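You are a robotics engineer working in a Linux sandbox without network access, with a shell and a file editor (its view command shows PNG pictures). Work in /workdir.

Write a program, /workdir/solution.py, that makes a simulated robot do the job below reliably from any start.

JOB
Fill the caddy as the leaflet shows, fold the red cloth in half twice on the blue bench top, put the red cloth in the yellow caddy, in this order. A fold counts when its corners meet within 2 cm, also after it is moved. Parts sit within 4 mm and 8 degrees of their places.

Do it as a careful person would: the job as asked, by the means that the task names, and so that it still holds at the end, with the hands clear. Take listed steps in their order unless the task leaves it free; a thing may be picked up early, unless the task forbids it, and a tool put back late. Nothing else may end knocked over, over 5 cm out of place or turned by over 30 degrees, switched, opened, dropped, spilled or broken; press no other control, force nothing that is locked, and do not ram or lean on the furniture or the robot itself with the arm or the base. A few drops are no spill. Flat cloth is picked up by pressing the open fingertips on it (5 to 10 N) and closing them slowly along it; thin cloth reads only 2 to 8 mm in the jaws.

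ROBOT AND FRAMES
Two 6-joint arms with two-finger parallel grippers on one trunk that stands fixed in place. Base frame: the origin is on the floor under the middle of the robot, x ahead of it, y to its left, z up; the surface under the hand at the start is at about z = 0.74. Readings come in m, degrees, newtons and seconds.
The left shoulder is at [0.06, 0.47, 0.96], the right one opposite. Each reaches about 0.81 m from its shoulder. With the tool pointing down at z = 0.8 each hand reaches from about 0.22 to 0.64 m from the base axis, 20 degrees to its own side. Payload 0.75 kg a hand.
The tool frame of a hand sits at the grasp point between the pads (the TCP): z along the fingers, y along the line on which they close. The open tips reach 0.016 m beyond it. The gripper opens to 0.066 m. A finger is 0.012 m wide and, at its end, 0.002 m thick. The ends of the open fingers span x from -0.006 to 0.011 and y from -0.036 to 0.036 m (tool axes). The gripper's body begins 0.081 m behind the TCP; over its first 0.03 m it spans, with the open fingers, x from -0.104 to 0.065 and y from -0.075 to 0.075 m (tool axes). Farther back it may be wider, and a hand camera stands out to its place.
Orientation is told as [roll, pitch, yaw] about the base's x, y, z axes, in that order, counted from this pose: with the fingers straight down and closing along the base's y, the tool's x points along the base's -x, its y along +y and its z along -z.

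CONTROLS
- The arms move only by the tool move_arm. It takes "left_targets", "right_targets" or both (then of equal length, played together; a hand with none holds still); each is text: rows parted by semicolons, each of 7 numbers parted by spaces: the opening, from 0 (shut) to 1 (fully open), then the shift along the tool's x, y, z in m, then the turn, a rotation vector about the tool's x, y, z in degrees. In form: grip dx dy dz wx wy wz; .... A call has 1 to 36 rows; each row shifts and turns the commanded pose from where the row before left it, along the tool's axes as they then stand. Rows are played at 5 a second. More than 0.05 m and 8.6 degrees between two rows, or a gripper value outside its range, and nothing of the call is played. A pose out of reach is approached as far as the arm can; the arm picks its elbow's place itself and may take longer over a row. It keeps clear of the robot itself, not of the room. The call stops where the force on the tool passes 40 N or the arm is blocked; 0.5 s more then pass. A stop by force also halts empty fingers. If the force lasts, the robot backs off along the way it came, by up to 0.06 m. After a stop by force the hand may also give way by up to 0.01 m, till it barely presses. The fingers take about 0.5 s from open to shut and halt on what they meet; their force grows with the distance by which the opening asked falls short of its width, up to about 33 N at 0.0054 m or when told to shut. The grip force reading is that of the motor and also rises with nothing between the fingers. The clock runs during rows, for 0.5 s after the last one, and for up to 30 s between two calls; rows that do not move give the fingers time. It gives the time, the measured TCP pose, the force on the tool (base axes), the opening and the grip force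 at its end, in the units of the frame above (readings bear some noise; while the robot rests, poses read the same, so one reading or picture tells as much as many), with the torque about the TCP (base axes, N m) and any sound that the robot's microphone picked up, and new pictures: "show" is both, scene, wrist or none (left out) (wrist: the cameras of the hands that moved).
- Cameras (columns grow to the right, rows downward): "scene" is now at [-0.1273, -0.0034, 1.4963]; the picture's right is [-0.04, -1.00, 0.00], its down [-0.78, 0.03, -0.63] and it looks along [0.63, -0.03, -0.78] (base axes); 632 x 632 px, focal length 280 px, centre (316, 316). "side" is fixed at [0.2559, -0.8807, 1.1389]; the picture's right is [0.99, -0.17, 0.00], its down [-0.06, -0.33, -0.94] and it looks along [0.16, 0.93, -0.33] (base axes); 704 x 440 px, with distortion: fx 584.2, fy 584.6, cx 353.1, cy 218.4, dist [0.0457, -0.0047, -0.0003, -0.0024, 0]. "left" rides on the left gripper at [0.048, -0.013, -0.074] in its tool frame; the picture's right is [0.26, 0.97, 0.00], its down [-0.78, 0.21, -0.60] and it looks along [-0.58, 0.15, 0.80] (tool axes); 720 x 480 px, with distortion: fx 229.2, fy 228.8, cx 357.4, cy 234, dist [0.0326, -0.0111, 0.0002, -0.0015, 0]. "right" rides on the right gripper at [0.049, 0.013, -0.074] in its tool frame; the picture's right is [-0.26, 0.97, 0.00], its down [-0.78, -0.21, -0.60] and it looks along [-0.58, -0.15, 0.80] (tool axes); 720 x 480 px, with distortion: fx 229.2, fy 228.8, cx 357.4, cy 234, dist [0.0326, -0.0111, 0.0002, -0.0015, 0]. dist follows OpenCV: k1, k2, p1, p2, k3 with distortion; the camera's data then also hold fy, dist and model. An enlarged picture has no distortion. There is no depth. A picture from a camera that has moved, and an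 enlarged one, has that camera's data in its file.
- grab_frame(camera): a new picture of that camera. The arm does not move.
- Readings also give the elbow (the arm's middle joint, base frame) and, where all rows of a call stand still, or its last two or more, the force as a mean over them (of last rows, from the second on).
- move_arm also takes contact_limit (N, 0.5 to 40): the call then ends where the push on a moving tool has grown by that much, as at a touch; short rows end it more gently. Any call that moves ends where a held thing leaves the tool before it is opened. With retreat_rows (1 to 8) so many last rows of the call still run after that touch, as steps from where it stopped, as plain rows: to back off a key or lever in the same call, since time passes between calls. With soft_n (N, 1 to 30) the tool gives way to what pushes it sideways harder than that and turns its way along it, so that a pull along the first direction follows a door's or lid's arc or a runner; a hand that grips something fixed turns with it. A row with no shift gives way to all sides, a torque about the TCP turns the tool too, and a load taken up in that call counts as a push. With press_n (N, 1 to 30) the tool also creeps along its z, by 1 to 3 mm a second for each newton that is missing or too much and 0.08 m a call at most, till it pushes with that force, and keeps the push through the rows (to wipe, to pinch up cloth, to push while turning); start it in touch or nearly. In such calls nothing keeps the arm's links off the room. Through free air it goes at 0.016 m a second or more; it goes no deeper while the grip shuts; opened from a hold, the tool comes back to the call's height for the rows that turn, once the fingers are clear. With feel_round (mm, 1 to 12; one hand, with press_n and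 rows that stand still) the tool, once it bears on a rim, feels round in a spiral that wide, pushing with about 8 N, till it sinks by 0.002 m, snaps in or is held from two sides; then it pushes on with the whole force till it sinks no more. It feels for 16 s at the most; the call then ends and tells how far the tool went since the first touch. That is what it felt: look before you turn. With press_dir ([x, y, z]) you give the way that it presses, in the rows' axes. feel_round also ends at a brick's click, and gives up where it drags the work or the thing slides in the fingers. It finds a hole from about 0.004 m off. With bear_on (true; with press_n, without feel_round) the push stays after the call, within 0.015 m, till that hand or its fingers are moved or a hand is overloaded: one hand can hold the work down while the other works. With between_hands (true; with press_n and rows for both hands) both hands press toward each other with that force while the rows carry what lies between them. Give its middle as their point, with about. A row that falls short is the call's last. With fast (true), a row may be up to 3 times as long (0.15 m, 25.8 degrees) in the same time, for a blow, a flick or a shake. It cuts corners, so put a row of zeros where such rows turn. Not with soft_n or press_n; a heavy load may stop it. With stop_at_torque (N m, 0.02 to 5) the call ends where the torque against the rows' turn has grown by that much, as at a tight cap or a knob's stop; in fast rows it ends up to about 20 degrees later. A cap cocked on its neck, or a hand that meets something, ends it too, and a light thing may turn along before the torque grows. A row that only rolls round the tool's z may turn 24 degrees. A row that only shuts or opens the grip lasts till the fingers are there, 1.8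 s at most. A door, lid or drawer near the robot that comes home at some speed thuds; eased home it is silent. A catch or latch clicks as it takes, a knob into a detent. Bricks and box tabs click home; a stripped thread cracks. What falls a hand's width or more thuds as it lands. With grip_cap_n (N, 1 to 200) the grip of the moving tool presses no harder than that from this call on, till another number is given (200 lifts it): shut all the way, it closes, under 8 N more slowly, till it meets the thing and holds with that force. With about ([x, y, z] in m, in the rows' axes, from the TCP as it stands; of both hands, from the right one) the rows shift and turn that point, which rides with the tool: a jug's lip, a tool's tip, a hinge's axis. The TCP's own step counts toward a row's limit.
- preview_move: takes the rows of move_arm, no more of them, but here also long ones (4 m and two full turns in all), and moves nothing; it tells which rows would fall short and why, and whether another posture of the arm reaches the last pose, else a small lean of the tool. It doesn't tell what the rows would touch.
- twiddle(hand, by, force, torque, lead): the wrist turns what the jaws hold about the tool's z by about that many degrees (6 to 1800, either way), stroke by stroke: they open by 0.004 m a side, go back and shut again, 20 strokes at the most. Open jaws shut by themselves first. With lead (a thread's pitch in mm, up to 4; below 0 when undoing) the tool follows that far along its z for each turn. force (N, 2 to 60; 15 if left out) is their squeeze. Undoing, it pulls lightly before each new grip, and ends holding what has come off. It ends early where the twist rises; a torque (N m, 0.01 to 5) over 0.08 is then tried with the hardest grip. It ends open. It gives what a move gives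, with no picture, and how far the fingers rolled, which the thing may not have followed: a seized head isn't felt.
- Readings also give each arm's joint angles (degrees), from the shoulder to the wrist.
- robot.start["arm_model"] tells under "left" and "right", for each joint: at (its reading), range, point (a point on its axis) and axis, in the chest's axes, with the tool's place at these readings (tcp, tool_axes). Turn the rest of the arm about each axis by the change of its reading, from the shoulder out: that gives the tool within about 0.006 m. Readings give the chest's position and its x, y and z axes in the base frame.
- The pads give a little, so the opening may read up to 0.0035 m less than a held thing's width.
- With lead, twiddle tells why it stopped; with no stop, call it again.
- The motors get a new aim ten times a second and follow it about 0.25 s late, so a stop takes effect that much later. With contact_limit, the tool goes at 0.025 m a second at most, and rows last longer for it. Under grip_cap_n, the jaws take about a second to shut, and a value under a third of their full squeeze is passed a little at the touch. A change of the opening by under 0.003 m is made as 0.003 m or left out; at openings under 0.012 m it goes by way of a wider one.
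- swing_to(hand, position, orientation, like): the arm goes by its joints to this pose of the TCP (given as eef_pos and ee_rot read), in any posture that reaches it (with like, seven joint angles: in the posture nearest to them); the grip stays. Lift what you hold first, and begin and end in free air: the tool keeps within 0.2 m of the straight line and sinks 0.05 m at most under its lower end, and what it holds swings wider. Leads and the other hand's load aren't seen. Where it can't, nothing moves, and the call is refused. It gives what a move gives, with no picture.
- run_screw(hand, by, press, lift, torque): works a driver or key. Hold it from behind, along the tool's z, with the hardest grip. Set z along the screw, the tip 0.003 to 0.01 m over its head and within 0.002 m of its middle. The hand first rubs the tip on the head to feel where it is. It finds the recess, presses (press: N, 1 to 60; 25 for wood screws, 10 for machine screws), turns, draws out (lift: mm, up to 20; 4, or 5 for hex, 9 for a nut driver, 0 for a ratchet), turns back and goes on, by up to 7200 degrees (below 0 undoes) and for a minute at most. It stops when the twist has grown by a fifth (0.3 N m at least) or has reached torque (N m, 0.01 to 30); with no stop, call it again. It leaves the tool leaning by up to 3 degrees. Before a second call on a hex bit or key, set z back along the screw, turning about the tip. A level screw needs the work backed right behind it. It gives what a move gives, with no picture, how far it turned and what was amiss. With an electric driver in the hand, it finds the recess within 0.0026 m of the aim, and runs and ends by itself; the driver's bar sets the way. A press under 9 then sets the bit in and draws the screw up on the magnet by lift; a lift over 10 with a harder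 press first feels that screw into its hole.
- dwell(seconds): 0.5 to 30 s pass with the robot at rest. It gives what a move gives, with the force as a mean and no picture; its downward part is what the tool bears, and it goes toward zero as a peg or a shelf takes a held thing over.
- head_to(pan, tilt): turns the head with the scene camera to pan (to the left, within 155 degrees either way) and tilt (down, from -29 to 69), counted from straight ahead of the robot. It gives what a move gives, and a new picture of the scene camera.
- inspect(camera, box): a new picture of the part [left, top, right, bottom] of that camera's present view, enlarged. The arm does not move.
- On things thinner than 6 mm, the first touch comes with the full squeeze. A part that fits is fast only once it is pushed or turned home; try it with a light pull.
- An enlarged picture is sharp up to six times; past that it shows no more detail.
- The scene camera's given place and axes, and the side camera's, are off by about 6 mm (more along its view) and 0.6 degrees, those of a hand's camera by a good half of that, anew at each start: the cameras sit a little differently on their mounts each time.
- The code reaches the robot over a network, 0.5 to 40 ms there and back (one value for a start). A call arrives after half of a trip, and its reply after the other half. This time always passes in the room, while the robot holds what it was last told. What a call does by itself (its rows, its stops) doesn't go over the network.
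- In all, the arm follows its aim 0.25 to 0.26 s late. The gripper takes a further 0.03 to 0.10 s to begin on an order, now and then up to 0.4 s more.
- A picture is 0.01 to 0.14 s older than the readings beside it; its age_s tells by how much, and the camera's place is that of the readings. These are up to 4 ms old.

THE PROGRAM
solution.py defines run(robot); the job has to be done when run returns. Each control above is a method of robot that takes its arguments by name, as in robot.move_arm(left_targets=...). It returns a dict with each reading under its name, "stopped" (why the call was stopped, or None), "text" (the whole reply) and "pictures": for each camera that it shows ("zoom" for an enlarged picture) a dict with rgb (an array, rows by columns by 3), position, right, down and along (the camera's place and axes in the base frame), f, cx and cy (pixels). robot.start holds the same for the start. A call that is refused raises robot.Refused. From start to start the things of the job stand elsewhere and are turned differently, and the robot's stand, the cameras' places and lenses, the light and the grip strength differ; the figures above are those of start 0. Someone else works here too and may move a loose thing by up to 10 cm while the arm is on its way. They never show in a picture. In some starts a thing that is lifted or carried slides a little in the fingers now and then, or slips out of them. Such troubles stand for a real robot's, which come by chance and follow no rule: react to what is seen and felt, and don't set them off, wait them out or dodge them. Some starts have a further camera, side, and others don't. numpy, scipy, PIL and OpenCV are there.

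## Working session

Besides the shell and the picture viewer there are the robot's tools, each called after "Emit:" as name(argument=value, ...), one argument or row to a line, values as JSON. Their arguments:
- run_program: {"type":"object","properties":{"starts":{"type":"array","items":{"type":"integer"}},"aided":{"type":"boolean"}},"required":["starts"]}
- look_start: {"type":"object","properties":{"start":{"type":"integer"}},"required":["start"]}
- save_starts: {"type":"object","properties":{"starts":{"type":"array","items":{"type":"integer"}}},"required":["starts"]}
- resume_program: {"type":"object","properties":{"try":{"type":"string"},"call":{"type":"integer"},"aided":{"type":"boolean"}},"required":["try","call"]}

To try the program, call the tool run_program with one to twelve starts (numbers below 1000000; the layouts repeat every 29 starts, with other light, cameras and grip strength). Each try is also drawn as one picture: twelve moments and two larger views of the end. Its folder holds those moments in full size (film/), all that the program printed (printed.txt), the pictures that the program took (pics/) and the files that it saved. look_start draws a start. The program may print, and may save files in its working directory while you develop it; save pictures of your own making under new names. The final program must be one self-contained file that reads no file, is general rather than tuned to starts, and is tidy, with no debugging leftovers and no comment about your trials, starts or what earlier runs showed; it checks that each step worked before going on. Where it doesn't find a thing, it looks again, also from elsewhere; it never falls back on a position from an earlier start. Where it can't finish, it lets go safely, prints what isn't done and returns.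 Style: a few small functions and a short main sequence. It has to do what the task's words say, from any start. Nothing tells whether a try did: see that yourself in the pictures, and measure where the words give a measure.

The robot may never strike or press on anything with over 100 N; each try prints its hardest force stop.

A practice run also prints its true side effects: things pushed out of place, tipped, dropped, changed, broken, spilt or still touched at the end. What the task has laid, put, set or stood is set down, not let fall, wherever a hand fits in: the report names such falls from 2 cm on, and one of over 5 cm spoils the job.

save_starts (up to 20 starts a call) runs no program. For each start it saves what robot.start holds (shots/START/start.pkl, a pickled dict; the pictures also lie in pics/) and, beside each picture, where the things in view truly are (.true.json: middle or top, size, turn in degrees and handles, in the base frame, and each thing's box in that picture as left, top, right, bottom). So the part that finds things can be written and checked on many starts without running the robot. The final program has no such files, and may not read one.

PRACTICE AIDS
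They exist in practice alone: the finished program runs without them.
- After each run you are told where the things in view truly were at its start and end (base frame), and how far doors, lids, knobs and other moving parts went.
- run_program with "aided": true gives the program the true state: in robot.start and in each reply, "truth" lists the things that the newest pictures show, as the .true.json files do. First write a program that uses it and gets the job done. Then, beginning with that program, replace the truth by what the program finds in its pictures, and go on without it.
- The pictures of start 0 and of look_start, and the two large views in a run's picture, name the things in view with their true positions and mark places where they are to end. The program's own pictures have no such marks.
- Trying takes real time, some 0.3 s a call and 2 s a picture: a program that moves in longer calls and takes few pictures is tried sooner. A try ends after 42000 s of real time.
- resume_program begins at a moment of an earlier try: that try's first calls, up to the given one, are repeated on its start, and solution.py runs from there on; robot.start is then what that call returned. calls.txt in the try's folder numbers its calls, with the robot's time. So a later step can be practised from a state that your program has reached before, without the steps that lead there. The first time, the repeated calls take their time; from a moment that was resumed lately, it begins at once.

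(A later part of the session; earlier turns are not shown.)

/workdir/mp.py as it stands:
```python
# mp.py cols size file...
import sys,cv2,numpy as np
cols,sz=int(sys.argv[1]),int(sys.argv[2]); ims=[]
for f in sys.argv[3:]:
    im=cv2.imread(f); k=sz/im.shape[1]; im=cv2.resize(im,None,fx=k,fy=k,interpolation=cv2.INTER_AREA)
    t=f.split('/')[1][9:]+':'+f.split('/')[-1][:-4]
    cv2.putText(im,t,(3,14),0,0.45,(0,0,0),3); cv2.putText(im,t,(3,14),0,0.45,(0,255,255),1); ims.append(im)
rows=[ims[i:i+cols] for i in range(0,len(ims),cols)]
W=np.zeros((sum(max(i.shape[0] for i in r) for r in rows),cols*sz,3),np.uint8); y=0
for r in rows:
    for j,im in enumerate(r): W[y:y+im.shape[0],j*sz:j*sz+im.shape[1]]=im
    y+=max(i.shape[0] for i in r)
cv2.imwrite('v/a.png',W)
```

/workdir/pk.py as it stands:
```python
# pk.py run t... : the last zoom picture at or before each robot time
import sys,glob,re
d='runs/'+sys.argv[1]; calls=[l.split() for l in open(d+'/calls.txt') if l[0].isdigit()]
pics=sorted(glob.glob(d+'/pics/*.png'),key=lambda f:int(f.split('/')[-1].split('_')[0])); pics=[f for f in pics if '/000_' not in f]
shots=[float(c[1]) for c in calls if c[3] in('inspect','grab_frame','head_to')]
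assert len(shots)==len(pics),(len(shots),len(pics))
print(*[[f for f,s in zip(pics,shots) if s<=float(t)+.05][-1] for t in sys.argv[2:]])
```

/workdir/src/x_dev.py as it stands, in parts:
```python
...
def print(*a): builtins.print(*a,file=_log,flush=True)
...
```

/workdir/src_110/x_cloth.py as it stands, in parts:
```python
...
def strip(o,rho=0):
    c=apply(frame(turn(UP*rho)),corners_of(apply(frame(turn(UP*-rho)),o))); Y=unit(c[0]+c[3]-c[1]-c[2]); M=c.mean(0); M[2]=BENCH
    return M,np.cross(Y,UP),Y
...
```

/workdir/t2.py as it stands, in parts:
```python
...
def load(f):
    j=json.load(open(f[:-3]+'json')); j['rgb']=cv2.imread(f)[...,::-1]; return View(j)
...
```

```bash
cd /workdir && grep -h "out of reach\|falls short\|fell short" runs/1[01]*/log.txt | cut -c1-330 | sort | uniq | head -20; grep -l "out of reach" runs/*/log.txt | wc -l; cat lg2.sh; python3 - <<'E'
import json,glob,numpy as np
for k in range(29):
    fs=glob.glob(f'shots/{k}/pics/*scene*.true.json')
    if not fs: print(k,'none'); continue
    T=json.load(open(fs[0]))
    T=T if isinstance(T,list) else T.get('things',T)
    out=[]
    for t in T:
        c=t.get('centre') or t.get('top')
        if c is None: continue
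        if any(w in t['name'] for w in ('bottle','caddy','cloth','marker','thermo','bench')): continue
        if 0.2<c[0]<0.68 and -0.4<c[1]<0.15: out.append((t['name'],np.round(c[:2],3).tolist(),t.get('size'),t.get('yaw')))
    print(k,out)
E
```

```text
TEXT 143.7 left hand out of reach, approached as far as the arm can: row 3 (row 3: the arm can't take that pose from this posture; short by 0.018 m and 1.0 degrees)
TEXT 144.5 left hand out of reach, approached as far as the arm can: row 1 (row 1: the arm can't take that pose from this posture; short by 0.019 m and 3.0 degrees)
TEXT 145.2 left hand out of reach, approached as far as the arm can: row 1 (row 1: the arm can't take that pose from this posture; short by 0.022 m and 7.0 degrees)
TEXT 160.7 left hand out of reach, approached as far as the arm can: row 2 (row 2: joint 6 at its end (1 is at the shoulder); short by 0.023 m and 1.0 degrees)
TEXT 459.5 right hand out of reach, approached as far as the arm can: row 1 (row 1: the arm can't take that pose from this posture; short by 0.0 m and 3.0 degrees)
TEXT 501.4 right hand out of reach, approached as far as the arm can: row 1 (row 1: the arm can't take that pose from this posture; short by 0.0 m and 5.0 degrees)
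TEXT 506.5 right hand out of reach, approached as far as the arm can: row 1 (row 1: the arm can't take that pose from this posture; short by 0.0 m and 4.0 degrees)
TEXT 538.7 right hand out of reach, approached as far as the arm can: row 1 (row 1: the arm can't take that pose from this posture; short by 0.0 m and 3.0 degrees)
TEXT 57.8 left hand out of reach, approached as far as the arm can: row 4 (row 4: the arm can't take that pose from this posture; short by 0.016 m and 1.0 degrees)
TEXT 603.7 left hand out of reach, approached as far as the arm can: row 27 (row 27: joint 6 at its end (1 is at the shoulder); short by 0.007 m and 3.0 degrees)
TEXT 605.5 left hand out of reach, approached as far as the arm can: row 6 (row 6: joint 6 at its end (1 is at the shoulder); short by 0.014 m and 0.0 degrees)
TEXT 607.6 left hand out of reach, approached as far as the arm can: row 1 (row 1: the arm is stretched; short by 0.023 m and 7.0 degrees)
TEXT 63.9 right hand out of reach, approached as far as the arm can: row 22 (row 22: the arm is stretched; short by 0.009 m and 1.0 degrees)
TEXT 729.8 right hand out of reach, approached as far as the arm can: row 1 (row 1: the arm can't take that pose from this posture; short by 0.0 m and 3.0 degrees)
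67
#!/bin/bash
# lg2.sh run_dir [from-regex] [width]
sed -n "/${2:-.}/,\$p" /workdir/runs/$1/log.txt | grep -vE "^calib|^over|^sight|^  seen|^slid|^felt|^  low|^cand|^ +[~^]+$|^F edge|^FIRM" | sed 's/array//; s/  */ /g; s/, /,/g; s/\],\[/ /g; s/[][]//g' | uniq | cut -c1-${3:-150}
0 [('pen stand', [0.606, 0.024], [0.09, 0.044, 0.03], -98.0)]
1 [('pen stand', [0.603, 0.027], [0.09, 0.044, 0.03], -104.0)]
2 [('pen stand', [0.561, -0.061], [0.09, 0.044, 0.03], -83.0)]
3 []
4 []
5 [('pen stand', [0.531, -0.039], [0.09, 0.044, 0.03], -55.0)]
6 [('pen stand', [0.667, -0.151], [0.09, 0.044, 0.03], -106.0)]
7 [('pen stand', [0.618, -0.143], [0.09, 0.044, 0.03], -107.0)]
8 [('pen stand', [0.65, 0.098], [0.09, 0.044, 0.03], -92.0)]
9 []
10 [('pen stand', [0.601, 0.02], [0.09, 0.044, 0.03], -94.0)]
11 [('pen stand', [0.602, 0.015], [0.09, 0.044, 0.03], -98.0)]
12 [('pen stand', [0.645, -0.205], [0.09, 0.044, 0.03], -94.0)]
13 [('pen stand', [0.651, 0.07], [0.09, 0.044, 0.03], -92.0)]
14 [('pen stand', [0.607, -0.066], [0.09, 0.044, 0.03], -92.0)]
15 [('pen stand', [0.603, -0.075], [0.09, 0.044, 0.03], -97.0)]
16 [('pen stand', [0.593, -0.1], [0.09, 0.044, 0.03], -88.0)]
17 [('pen stand', [0.608, 0.041], [0.09, 0.044, 0.03], -90.0)]
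18 [('pen stand', [0.606, 0.06], [0.09, 0.044, 0.03], -89.0)]
19 [('pen stand', [0.608, -0.076], [0.09, 0.044, 0.03], -100.0)]
20 [('pen stand', [0.608, -0.045], [0.09, 0.044, 0.03], -84.0)]
21 [('pen stand', [0.613, -0.212], [0.09, 0.044, 0.03], -87.0)]
22 [('pen stand', [0.659, -0.104], [0.09, 0.044, 0.03], -81.0)]
23 [('pen stand', [0.607, -0.06], [0.09, 0.044, 0.03], -71.0)]
24 []
25 [('pen stand', [0.597, 0.004], [0.09, 0.044, 0.03], -84.0)]
26 [('pen stand', [0.606, 0.001], [0.09, 0.044, 0.03], -87.0)]
27 [('pen stand', [0.613, 0.042], [0.09, 0.044, 0.03], -93.0)]
28 [('pen stand', [0.593, -0.146], [0.09, 0.044, 0.03], -99.0)]
```

```bash
cd /workdir && python3 - <<'E'
import json,glob,numpy as np
for k in (3,4,9,24):
  for kk in (k,k+29):
    for f in glob.glob(f'shots/{kk}/pics/*.true.json'):
        T=json.load(open(f))
        T=T if isinstance(T,list) else T.get('things',T)
        for t in T:
            if any(w in t['name'] for w in ('stand','marker','thermo')): print(kk,f[-22:],t['name'],t.get('centre'),t.get('yaw'))
E
grep -B3 -A6 "joint 6 at its end" runs/115_start1*/log.txt | cut -c1-260 | head -60
```

```text
3 ics/000_side.true.json thermometer case [0.637, 0.043, 0.807] -56.0
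3 ics/000_side.true.json black labelling marker [0.61, 0.083, 0.807] -56.0
3 cs/000_scene.true.json thermometer case [0.637, 0.043, 0.807] -56.0
3 cs/000_scene.true.json black labelling marker [0.61, 0.083, 0.807] -56.0
3 cs/000_right.true.json thermometer case [0.637, 0.043, 0.807] -56.0
3 cs/000_right.true.json black labelling marker [0.61, 0.083, 0.807] -56.0
3 ics/000_left.true.json thermometer case [0.637, 0.043, 0.807] -56.0
3 ics/000_left.true.json black labelling marker [0.61, 0.083, 0.807] -56.0
32 ics/000_side.true.json thermometer case [0.637, 0.043, 0.807] -56.0
32 ics/000_side.true.json black labelling marker [0.61, 0.083, 0.807] -56.0
32 cs/000_scene.true.json thermometer case [0.637, 0.043, 0.807] -56.0
32 cs/000_scene.true.json black labelling marker [0.61, 0.083, 0.807] -56.0
32 cs/000_right.true.json thermometer case [0.637, 0.043, 0.807] -56.0
32 cs/000_right.true.json black labelling marker [0.61, 0.083, 0.807] -56.0
32 ics/000_left.true.json thermometer case [0.637, 0.043, 0.807] -56.0
32 ics/000_left.true.json black labelling marker [0.61, 0.083, 0.807] -56.0
4 ics/000_side.true.json thermometer case [0.622, 0.222, 0.807] -84.0
4 ics/000_side.true.json black labelling marker [0.617, 0.27, 0.807] -84.0
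4 ics/000_side.true.json pen stand [0.62, 0.246, 0.755] -84.0
4 cs/000_scene.true.json thermometer case [0.622, 0.222, 0.807] -84.0
4 cs/000_scene.true.json black labelling marker [0.617, 0.27, 0.807] -84.0
4 cs/000_scene.true.json pen stand [0.62, 0.246, 0.755] -84.0
4 cs/000_right.true.json thermometer case [0.622, 0.222, 0.807] -84.0
4 cs/000_right.true.json black labelling marker [0.617, 0.27, 0.807] -84.0
4 cs/000_right.true.json pen stand [0.62, 0.246, 0.755] -84.0
4 ics/000_left.true.json thermometer case [0.622, 0.222, 0.807] -84.0
4 ics/000_left.true.json black labelling marker [0.617, 0.27, 0.807] -84.0
4 ics/000_left.true.json pen stand [0.62, 0.246, 0.755] -84.0
33 ics/000_side.true.json thermometer case [0.622, 0.222, 0.807] -84.0
33 ics/000_side.true.json black labelling marker [0.617, 0.27, 0.807] -84.0
33 ics/000_side.true.json pen stand [0.62, 0.246, 0.755] -84.0
33 cs/000_scene.true.json thermometer case [0.622, 0.222, 0.807] -84.0
33 cs/000_scene.true.json black labelling marker [0.617, 0.27, 0.807] -84.0
33 cs/000_scene.true.json pen stand [0.62, 0.246, 0.755] -84.0
33 cs/000_right.true.json thermometer case [0.622, 0.222, 0.807] -84.0
33 cs/000_right.true.json black labelling marker [0.617, 0.27, 0.807] -84.0
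33 cs/000_right.true.json pen stand [0.62, 0.246, 0.755] -84.0
33 ics/000_left.true.json thermometer case [0.622, 0.222, 0.807] -84.0
33 ics/000_left.true.json black labelling marker [0.617, 0.27, 0.807] -84.0
33 ics/000_left.true.json pen stand [0.62, 0.246, 0.755] -84.0
9 ics/000_side.true.json thermometer case [0.635, -0.163, 0.807] -106.0
9 ics/000_side.true.json black labelling marker [0.648, -0.116, 0.807] -106.0
9 cs/000_scene.true.json thermometer case [0.635, -0.163, 0.807] -106.0
9 cs/000_scene.true.json black labelling marker [0.648, -0.116, 0.807] -106.0
9 cs/000_right.true.json thermometer case [0.635, -0.163, 0.807] -106.0
9 cs/000_right.true.json black labelling marker [0.648, -0.116, 0.807] -106.0
9 ics/000_left.true.json thermometer case [0.635, -0.163, 0.807] -106.0
9 ics/000_left.true.json black labelling marker [0.648, -0.116, 0.807] -106.0
38 ics/000_side.true.json thermometer case [0.635, -0.163, 0.807] -106.0
38 ics/000_side.true.json black labelling marker [0.648, -0.117, 0.807] -106.0
38 ics/000_side.true.json pen stand [0.642, -0.14, 0.755] -106.0
38 cs/000_scene.true.json thermometer case [0.635, -0.163, 0.807] -106.0
38 cs/000_scene.true.json black labelling marker [0.648, -0.117, 0.807] -106.0
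38 cs/000_scene.true.json pen stand [0.642, -0.14, 0.755] -106.0
38 cs/000_right.true.json thermometer case [0.635, -0.163, 0.807] -106.0
38 cs/000_right.true.json black labelling marker [0.648, -0.117, 0.807] -106.0
38 cs/000_right.true.json pen stand [0.642, -0.14, 0.755] -106.0
38 ics/000_left.true.json thermometer case [0.635, -0.163, 0.807] -106.0
38 ics/000_left.true.json black labelling marker [0.648, -0.117, 0.807] -106.0
38 ics/000_left.true.json pen stand [0.642, -0.14, 0.755] -106.0
24 ics/000_side.true.json thermometer case [0.597, 0.017, 0.807] -102.0
24 ics/000_side.true.json black labelling marker [0.607, 0.064, 0.807] -102.0
24 cs/000_scene.true.json thermometer case [0.597, 0.017, 0.807] -102.0
24 cs/000_scene.true.json black labelling marker [0.607, 0.064, 0.807] -102.0
24 cs/000_right.true.json thermometer case [0.597, 0.017, 0.807] -102.0
24 cs/000_right.true.json black labelling marker [0.607, 0.064, 0.807] -102.0
24 ics/000_left.true.json thermometer case [0.597, 0.017, 0.807] -102.0
24 ics/000_left.true.json black labelling marker [0.607, 0.064, 0.807] -102.0
runs/115_start161/log.txt-C hang 595.8 [457, 531, 266] rel [[-1, 0, -9], [-2, 6, 2], [-4, -3, -2]] S 13 pairs 5 13 1.008 0.13 
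runs/115_start161/log.txt-  tool [[4, -2, -35], [6, 3, -27], [2, 2, -39], [9, 0, -33]] 0.0042 28.9
runs/115_start161/log.txt-over 153 0.3
runs/115_start161/log.txt:TEXT 603.7 left hand out of reach, approached as far as the arm can: row 27 (row 27: joint 6 at its end (1 is at the shoulder); short by 0.007 m and 3.0 degrees)
runs/115_start161/log.txt-C over 603.7 [403, -206, 294] rel [[7, -8, -6], [4, 5, -4], [0, -4, -2]] S 13 pairs 4 13 1.045 0.14 ('inF', [105, -126], [[195, -134], [160, -98], [42, -160], [151, -248]])
runs/115_start161/log.txt:TEXT 605.5 left hand out of reach, approached as far as the arm can: row 6 (row 6: joint 6 at its end (1 is at the shoulder); short by 0.014 m and 0.0 degrees)
runs/115_start161/log.txt-laid l t 605.5 [ 0.419 -0.216  0.962] [  85.6 -111.4  189.7  -44.3  -22.    -9.3] F [-0.9, 2.4, 4.6] gap 0.0042 28.8
runs/115_start161/log.txt-C laid 605.5 [402, -205, 228] rel [[7, -8, -6], [5, 4, -3], [0, -5, -2]] S 13 pairs 5 13 0.975 0.14 ('inF', [105, -125], [[192, -115], [157, -93], [34, -158], [143, -241]])
runs/115_start161/log.txt-TEXT 607.6 left hand out of reach, approached as far as the arm can: row 1 (row 1: the arm is stretched; short by 0.023 m and 7.0 degrees)
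runs/115_start161/log.txt-C in 610.6 [306, -185, 7] rel [[39, 39, -1], [21, 43, -1], [13, 3, 0]] S 55 pairs 13 18 0.8 0.22 ('inF', [22, -87], [[159, -201], [167, -50], [23, -66], [25, -183]])
runs/115_start161/log.txt-C see 611.8 [306, -185, 7] rel [[39, 39, -1], [21, 43, -1], [13, 3, 0]] S 55 pairs 13 18 0.8 0.22 
runs/115_start161/log.txt-  seen [[4, 0], [7, -2], [28, -25], [9, -1]] box-own [24, 45] [-25, -126] size [161, 119] -1
```

```bash
cd /workdir && python3 mp.py 3 500 $(python3 pk.py 116_start14 113.8 127.8); ./lg2.sh 116_start14 "^C see" 170 | head -30
```

```text
C see 34.7 252,332,1 rel -11,-383,1 288,-400,0 298,-19,0 S 493 pairs 299 299 0.743 1.0 
C see 35.7 252,332,1 rel -11,-383,1 288,-400,0 298,-19,0 S 493 pairs 299 299 0.743 1.0 
STOP 66.8 stopped in row 10 (left hand): the held thing left the tool; the commanded pose is now the (0.3753,0.331,0.7598 -1.2,1.9,3.6)
Q | t6 14 28,-21 =-36 g0 | t6 10 22,18 =5 g23
drawn 28,18
C see 95.8 249,328,1 rel -6,-379,1 289,-399,0 294,-17,0 S 493 pairs 295 295 0.745 1.0 
C see 96.8 249,328,1 rel -6,-379,1 289,-399,0 294,-17,0 S 493 pairs 295 295 0.745 1.0 
STOP 118.5 stopped in row 10 (right hand): the held thing left the tool; the commanded pose is now th (0.3769,-0.0384,0.7599 5.6,9.6,3.0)
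Q | t6 4 23,14 =-5 g20 | t6 5 19,19 =5 g23
drawn 27,21
H up -43,7 30,29 119,162,134,127 1
H A -43,8 30,28 118,161,135,127 0
H 20 -39,7 29,29 115,154,133,126 -4
H 30 -37,7 29,28 113,150,134,127 -1
H 45 -37,8 29,28 114,151,135,127 0
H slack -37,8 29,28 114,151,135,127 -7
H taut -37,8 28,28 114,151,135,127 2
H again -36,7 29,28 115,151,135,128 2
H back -40,4 29,28 119,159,134,130 2
H -15 -42,1 29,28 117,159,131,130 0
H 30 -36,8 28,27 115,151,134,126 2
Traceback (most recent call last):
 File "solution.py",line 1867,in run
 step(cell)
 File "solution.py",line 1827,in fold
 persist(cell,first_fold,flat.depth,till=lambda: halved(cell,size,0))
 File "solution.py",line 1795,in persist
 outcome = step(cell,*arguments)
 File "solution.py",line 1487,in first_fold
 return lay_in_half(cell,cloth,poses)
```

View /workdir/v/a.png

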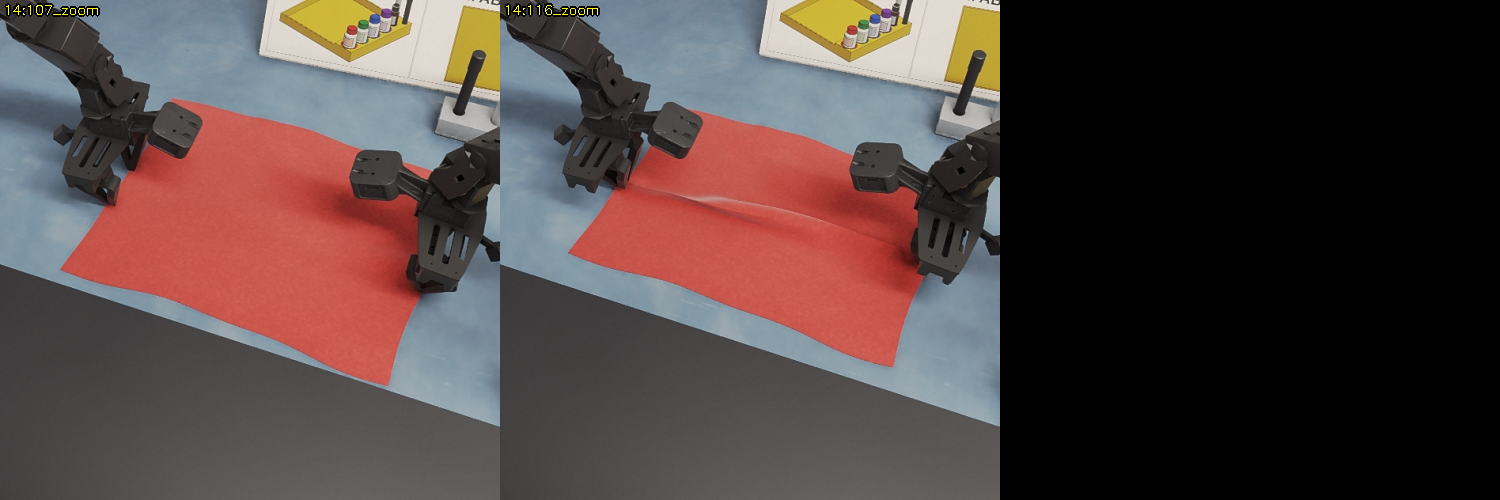

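```bash
cd /workdir && cat > qt.py <<'E'
import re,glob,sys,numpy as np
rows=[]
for f in sorted(glob.glob('runs/*/log.txt')):
    n=int(f.split('/')[1][:3])
    if n<int(sys.argv[1]): continue
    q=d=None
    for l in open(f):
        if l.startswith('Q '): q=l.strip()
        elif l.startswith('drawn'): d=re.findall(r'-?\d+',l)
        elif l.startswith('L hang') and q:
            v=[int(x) for x in re.findall(r'-?\d+',l.split('pairs')[0])]
            g=re.findall(r'g(\d+)',q); e=re.findall(r'=(-?\d+)',q)
            rows.append((f.split('/')[1],g,d,e,v[5]-v[2],v[11]-v[8]))
for r in rows: print(r[0][:3]+r[0][9:],'g',*r[1],'dr',*r[2],'e',*r[3],'dz',r[4],r[5])
E
python3 qt.py 104 | column -c 200
```

```text
bash: column: command not found
Exception ignored on flushing sys.stdout:
BrokenPipeError: [Errno 32] Broken pipe
```

```bash
cd /workdir && python3 qt.py 104 | paste - - | cut -c1-160
```

```text
10512 g 22 22 dr 13 10 e -43 -6 dz -33 13	10513 g 19 22 dr 15 19 e -40 7 dz -35 16
10514 g 23 23 dr 14 9 e -35 5 dz -38 15	10518 g 22 22 dr 17 17 e -32 -1 dz -34 6
10519 g 21 23 dr 27 14 e -4 4 dz 5 15	1052 g 20 22 dr 16 15 e -41 1 dz -35 4
10520 g 20 24 dr 13 17 e -49 -9 dz -33 11	10521 g 22 26 dr 16 12 e -34 3 dz -34 6
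10526 g 22 20 dr 16 13 e -36 0 dz -35 9	1055 g 21 25 dr 25 19 e 9 8 dz 7 5
1056 g 20 22 dr 17 13 e -35 5 dz -35 10	1058 g 19 22 dr 23 21 e -45 68 dz -34 81
10612 g 22 22 dr 24 19 e -6 -8 dz 7 3	10614 g 23 20 dr 26 16 e -1 4 dz 5 8
10619 g 109 23 dr 20 13 e 10 7 dz -1 14	1062 g 22 22 dr 25 16 e -6 3 dz 4 5
10620 g 20 20 dr 20 14 e -5 -4 dz 5 15	10621 g 19 22 dr 25 12 e 21 3 dz 36 4
10626 g 22 25 dr 26 15 e 0 1 dz 6 11	1065 g 20 24 dr 27 18 e 9 2 dz 1 14
1066 g 20 22 dr 22 13 e 4 6 dz 6 13	1067 g 22 24 dr 26 16 e -5 3 dz 4 7
1100 g 21 23 dr 18 14 e -1 1 dz 5 6	1101 g 19 19 dr 18 18 e 7 6 dz 4 16
11010 g 18 21 dr 18 16 e 5 3 dz 6 5	11011 g 21 23 dr 21 16 e 2 3 dz 5 14
11019 g 21 26 dr 22 16 e -5 2 dz 6 12	11020 g 20 24 dr 20 18 e -7 -8 dz 6 8
11026 g 22 25 dr 21 20 e 0 3 dz 6 10	11028 g 20 24 dr 24 16 e 1 8 dz 5 13
1103 g 24 24 dr 22 15 e 11 13 dz 6 6	1106 g 20 22 dr 26 17 e 2 8 dz 6 14
1108 g 19 23 dr 25 19 e -8 -1 dz 6 12	1109 g 22 24 dr 22 14 e -5 0 dz 6 13
11112 g 22 22 dr 26 18 e -4 -5 dz 5 13	11114 g 20 26 dr 23 15 e 2 5 dz 5 5
11115 g 21 22 dr 26 18 e -8 -1 dz 5 12	11116 g 21 24 dr 24 16 e 7 6 dz 3 8
11119 g 21 21 dr 25 16 e -4 5 dz 6 13	11121 g 19 22 dr 23 14 e 4 4 dz 7 12
11122 g 23 23 dr 27 13 e -8 0 dz 2 2	11123 g 20 24 dr 23 15 e -15 -11 dz 5 4
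11128 g 22 26 dr 26 14 e -3 4 dz 5 13	11143 g 24 24 dr 21 13 e 13 6 dz 7 16
11144 g 20 24 dr 24 18 e -5 0 dz 6 17	1116 g 20 22 dr 27 16 e 4 6 dz 5 4
11212 g 19 26 dr 26 19 e -4 -4 dz 4 13	11214 g 20 23 dr 23 14 e 1 4 dz 4 14
11215 g 19 24 dr 21 15 e -10 -3 dz 7 5	11216 g 24 24 dr 21 16 e 11 9 dz 0 12
11219 g 21 21 dr 25 15 e -5 7 dz 5 3	11221 g 22 22 dr 26 15 e 0 4 dz 2 5
11222 g 21 23 dr 26 15 e -9 -1 dz 6 12	11223 g 24 24 dr 23 21 e -14 -12 dz 6 4
11228 g 24 24 dr 24 14 e -2 7 dz 5 13	11243 g 24 20 dr 17 15 e 9 2 dz 9 4
11244 g 20 24 dr 22 16 e -4 1 dz 6 24	1126 g 22 22 dr 20 19 e 2 7 dz 6 7
115147 g 18 22 dr 13 13 e 1 0 dz 7 5	115150 g 20 20 dr 25 22 e 9 8 dz 6 5
115152 g 20 22 dr 19 14 e -4 1 dz 5 14	115157 g 23 22 dr 22 16 e -5 -4 dz -3 13
115159 g 20 24 dr 22 17 e -5 -3 dz 5 17	115160 g 19 22 dr 22 17 e -12 -7 dz 8 4
115161 g 21 22 dr 23 13 e 1 4 dz 5 17	115162 g 17 20 dr 23 22 e 0 1 dz 8 13
115163 g 19 22 dr 25 16 e 4 0 dz 7 3	115169 g 21 25 dr 27 16 e -13 1 dz 5 12
115170 g 22 22 dr 25 12 e 2 1 dz 0 11	
```

```bash
cd /workdir && for f in $(grep -l "out of reach" runs/1[01]*/log.txt); do echo == $f; grep -B2 -A1 "out of reach" $f | cut -c1-130; done | head -70; grep -h "out of reach" runs/115_start161/calls.txt | cut -c1-400 | head -3; grep -n " 60[3-8]\." runs/115_start161/calls.txt | cut -c1-200
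```

```text
== runs/100_start14/log.txt
L hang left [2, 25, -131] [19, 12, -121] right [19, -12, -130] [31, -26, -118] pairs 24 22
L long 0.022 left [122, 26, -10] [124, 16, -9] right [128, -12, -10] [125, -28, -10] pairs 10 16
TEXT 143.7 left hand out of reach, approached as far as the arm can: row 3 (row 3: the arm can't take that pose from this posture;
L long 0.03 left [10, 30, -122] [17, 16, -118] right [1, -11, -108] [10, -26, -108] pairs 16 17
TEXT 144.5 left hand out of reach, approached as far as the arm can: row 1 (row 1: the arm can't take that pose from this posture;
TEXT 145.2 left hand out of reach, approached as far as the arm can: row 1 (row 1: the arm can't take that pose from this posture;
L long 0.04 left [17, 30, -115] [22, 17, -114] right [26, -6, -96] [36, -20, -95] pairs 14 17
--
STOP 157.9 stopped in row 8 (right hand): the force on the tool passed its limit at 40 N (the readings are from after the stop); t
stopped in row 8 (right hand): the force on the tool passed its limit at 40 N (the readings are from after the stop); the commande
TEXT 160.7 left hand out of reach, approached as far as the arm can: row 2 (row 2: joint 6 at its end (1 is at the shoulder); shor
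C see 170.2 [563, 422, 1] rel [[-92, -371, 0], [-80, -383, 0], [12, -23, 0]] S 392 pairs 26 17 0.775 0.42 
== runs/100_start28/log.txt
drawn [20, 14]
L hang left [0, 31, -132] [29, 17, -122] right [4, -8, -132] [10, -20, -120] pairs 34 18
TEXT 57.8 left hand out of reach, approached as far as the arm can: row 4 (row 4: the arm can't take that pose from this posture; 
L long 0 left [-5, 31, -128] [10, 18, -122] right [-3, -9, -126] [8, -21, -118] pairs 21 18
TEXT 63.9 right hand out of reach, approached as far as the arm can: row 22 (row 22: the arm is stretched; short by 0.009 m and 1.
L hang left [6, 26, -132] [26, 22, -119] right [-41, -10, -126] [8, -53, -107] pairs 24 67
== runs/103_start19/log.txt
wall r t 519.6 [ 0.363 -0.579  0.766] [-2.9  0.5 -2.6  0.2  0.7 -0.1] F [-1.6, 2.1, 2.9] gap 0.0039 27.9
hauled r t 537.0 [ 0.365 -0.039  0.772] [ 2.  -1.3  3.2  0.  -0.1  2.4] F [-7.6, -13.6, -0.4] gap 0.007 27.9
TEXT 538.7 right hand out of reach, approached as far as the arm can: row 1 (row 1: the arm can't take that pose from this posture
caddy [ 0.436 -0.146] 18.0 off plan [36. 14. 17.] seen [ 1.  1. -0.] [[0, 0, 0, 0], [-1, 1, 0, 0], [0, -1, 0, 0], [0, -1, 0, 0], [
== runs/103_start22/log.txt
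wall r t 717.2 [ 0.459 -0.439  0.769] [-1.2  2.2 -0.1  0.3  0.2 -0.3] F [3.9, -1.0, 6.9] gap 0.0037 29.9
hauled r t 728.0 [ 0.565 -0.449  0.773] [ 1.6 -4.8  4.3 -0.6  0.1 -1.8] F [-13.0, -2.2, -1.5] gap 0.0064 29.9
TEXT 729.8 right hand out of reach, approached as far as the arm can: row 1 (row 1: the arm can't take that pose from this posture
caddy [ 0.572 -0.322] 158.0 off plan [ 33.  -5. -14.] seen [-1.  1. -0.] [[0, -1, 0, 0], [-2, -1, 0, 0], [-2, -1, 0, 0], [-2, -1, 
== runs/110_start19/log.txt
wall r t 481.6 [ 0.366 -0.58   0.768] [-0.8  0.3 -1.2 -0.3  0.1 -0.1] F [-0.2, 0.0, 3.5] gap 0.0039 28.0
hauled r t 499.1 [ 0.365 -0.039  0.771] [ 2.7 -1.4  2.4 -0.1  0.3  2.8] F [-7.7, -12.5, -0.9] gap 0.0075 28.5
TEXT 501.4 right hand out of reach, approached as far as the arm can: row 1 (row 1: the arm can't take that pose from this posture
caddy [ 0.443 -0.143] 20.0 off plan [43. 17. 19.] seen [1. 1. 0.] [[1, -2, 0, 0], [1, -2, 0, 0], [0, -2, 0, 0], [-1, -2, 0, 0], [2
== runs/115_start161/log.txt
hauled r t 456.7 [ 0.315 -0.515  0.775] [ 2.6 -0.6  5.8  0.2  0.  -2.7] F [-10.0, 0.9, 0.0] gap 0.0077 29.6
led 15 r t 458.2 [ 0.311 -0.516  0.771] [-1.2 -1.2  2.2 -0.2 -0.4 14.9] F [4.1, -1.7, 0.5] gap 0.0078 28.8
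TEXT 459.5 right hand out of reach, approached as far as the arm can: row 1 (row 1: the arm can't take that pose from this posture
caddy [ 0.444 -0.451] -3.0 off plan [  4. -14.  -3.] seen [ 1. -1.  0.] [[-1, 0, 0, 0], [0, -1, 0, 0], [-1, -1, 0, 0], [-1, -1, 0,
--
  tool [[4, -2, -35], [6, 3, -27], [2, 2, -39], [9, 0, -33]] 0.0042 28.9
over 153 0.3
TEXT 603.7 left hand out of reach, approached as far as the arm can: row 27 (row 27: joint 6 at its end (1 is at the shoulder); sh
C over 603.7 [403, -206, 294] rel [[7, -8, -6], [4, 5, -4], [0, -4, -2]] S 13 pairs 4 13 1.045 0.14 ('inF', [105, -126], [[195, -1
TEXT 605.5 left hand out of reach, approached as far as the arm can: row 6 (row 6: joint 6 at its end (1 is at the shoulder); shor
laid l t 605.5 [ 0.419 -0.216  0.962] [  85.6 -111.4  189.7  -44.3  -22.    -9.3] F [-0.9, 2.4, 4.6] gap 0.0042 28.8
C laid 605.5 [402, -205, 228] rel [[7, -8, -6], [5, 4, -3], [0, -5, -2]] S 13 pairs 5 13 0.975 0.14 ('inF', [105, -125], [[192, -1
TEXT 607.6 left hand out of reach, approached as far as the arm can: row 1 (row 1: the arm is stretched; short by 0.023 m and 7.0 
C in 610.6 [306, -185, 7] rel [[39, 39, -1], [21, 43, -1], [13, 3, 0]] S 55 pairs 13 18 0.8 0.22 ('inF', [22, -87], [[159, -201], 
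== runs/115_start170/log.txt
hauled r t 503.6 [ 0.343 -0.328  0.769] [-1.4 -0.8 -0.1 -0.6  0.8 -1.8] F [7.4, 5.1, -10.5] gap 0.0048 32.2
led 5 r t 505.2 [ 0.344 -0.33   0.772] [-1.  -2.6  2.8  0.1  0.2  3.5] F [6.9, 3.5, -12.1] gap 0.0059 32.2
TEXT 506.5 right hand out of reach, approached as far as the arm can: row 1 (row 1: the arm can't take that pose from this posture
caddy [ 0.462 -0.288] -52.0 off plan [  5. -20.  -7.] seen [-4.  2. -0.] [[0, 1, 0, 0], [0, 1, 0, 0], [0, 0, 0, 0], [0, 1, 0, 0], 
538:538 603.7 s move_arm
539:539 603.7 s inspect
540:540 605.5 s move_arm
541:541 605.5 s inspect
542:542 606.9 s move_arm
543:543 607.6 s move_arm
```

```bash
cd /workdir && grep -n " 50[3-9]\.\| 51[0-2]\." runs/115_start170/calls.txt | cut -c1-200; grep -n " 45[6-9]\.\| 46[0-5]\." runs/115_start161/calls.txt | cut -c1-200;  grep -n " 49[89]\.\| 50[0-6]\." runs/110_start19/calls.txt | cut -c1-200; grep "out of reach" runs/115_start170/log.txt runs/110_start19/log.txt
```

```text
470:470 503.6 s move_arm
471:471 505.2 s move_arm
472:472 506.5 s move_arm
473:473 508.9 s move_arm
474:474 510.8 s swing_to
475:475 511.9 s head_to
476:476 511.9 s inspect
429:429 456.7 s move_arm
430:430 458.2 s move_arm
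431:431 459.5 s move_arm
432:432 461.9 s move_arm
433:433 464.1 s swing_to
434:434 465.1 s head_to
435:435 465.1 s inspect
450:450 499.1 s move_arm
451:451 501.4 s move_arm
452:452 503.8 s move_arm
453:453 506.2 s swing_to
runs/115_start170/log.txt:TEXT 506.5 right hand out of reach, approached as far as the arm can: row 1 (row 1: the arm can't take that pose from this posture; short by 0.0 m and 4.0 degrees)
runs/110_start19/log.txt:TEXT 501.4 right hand out of reach, approached as far as the arm can: row 1 (row 1: the arm can't take that pose from this posture; short by 0.0 m and 5.0 degrees)
```

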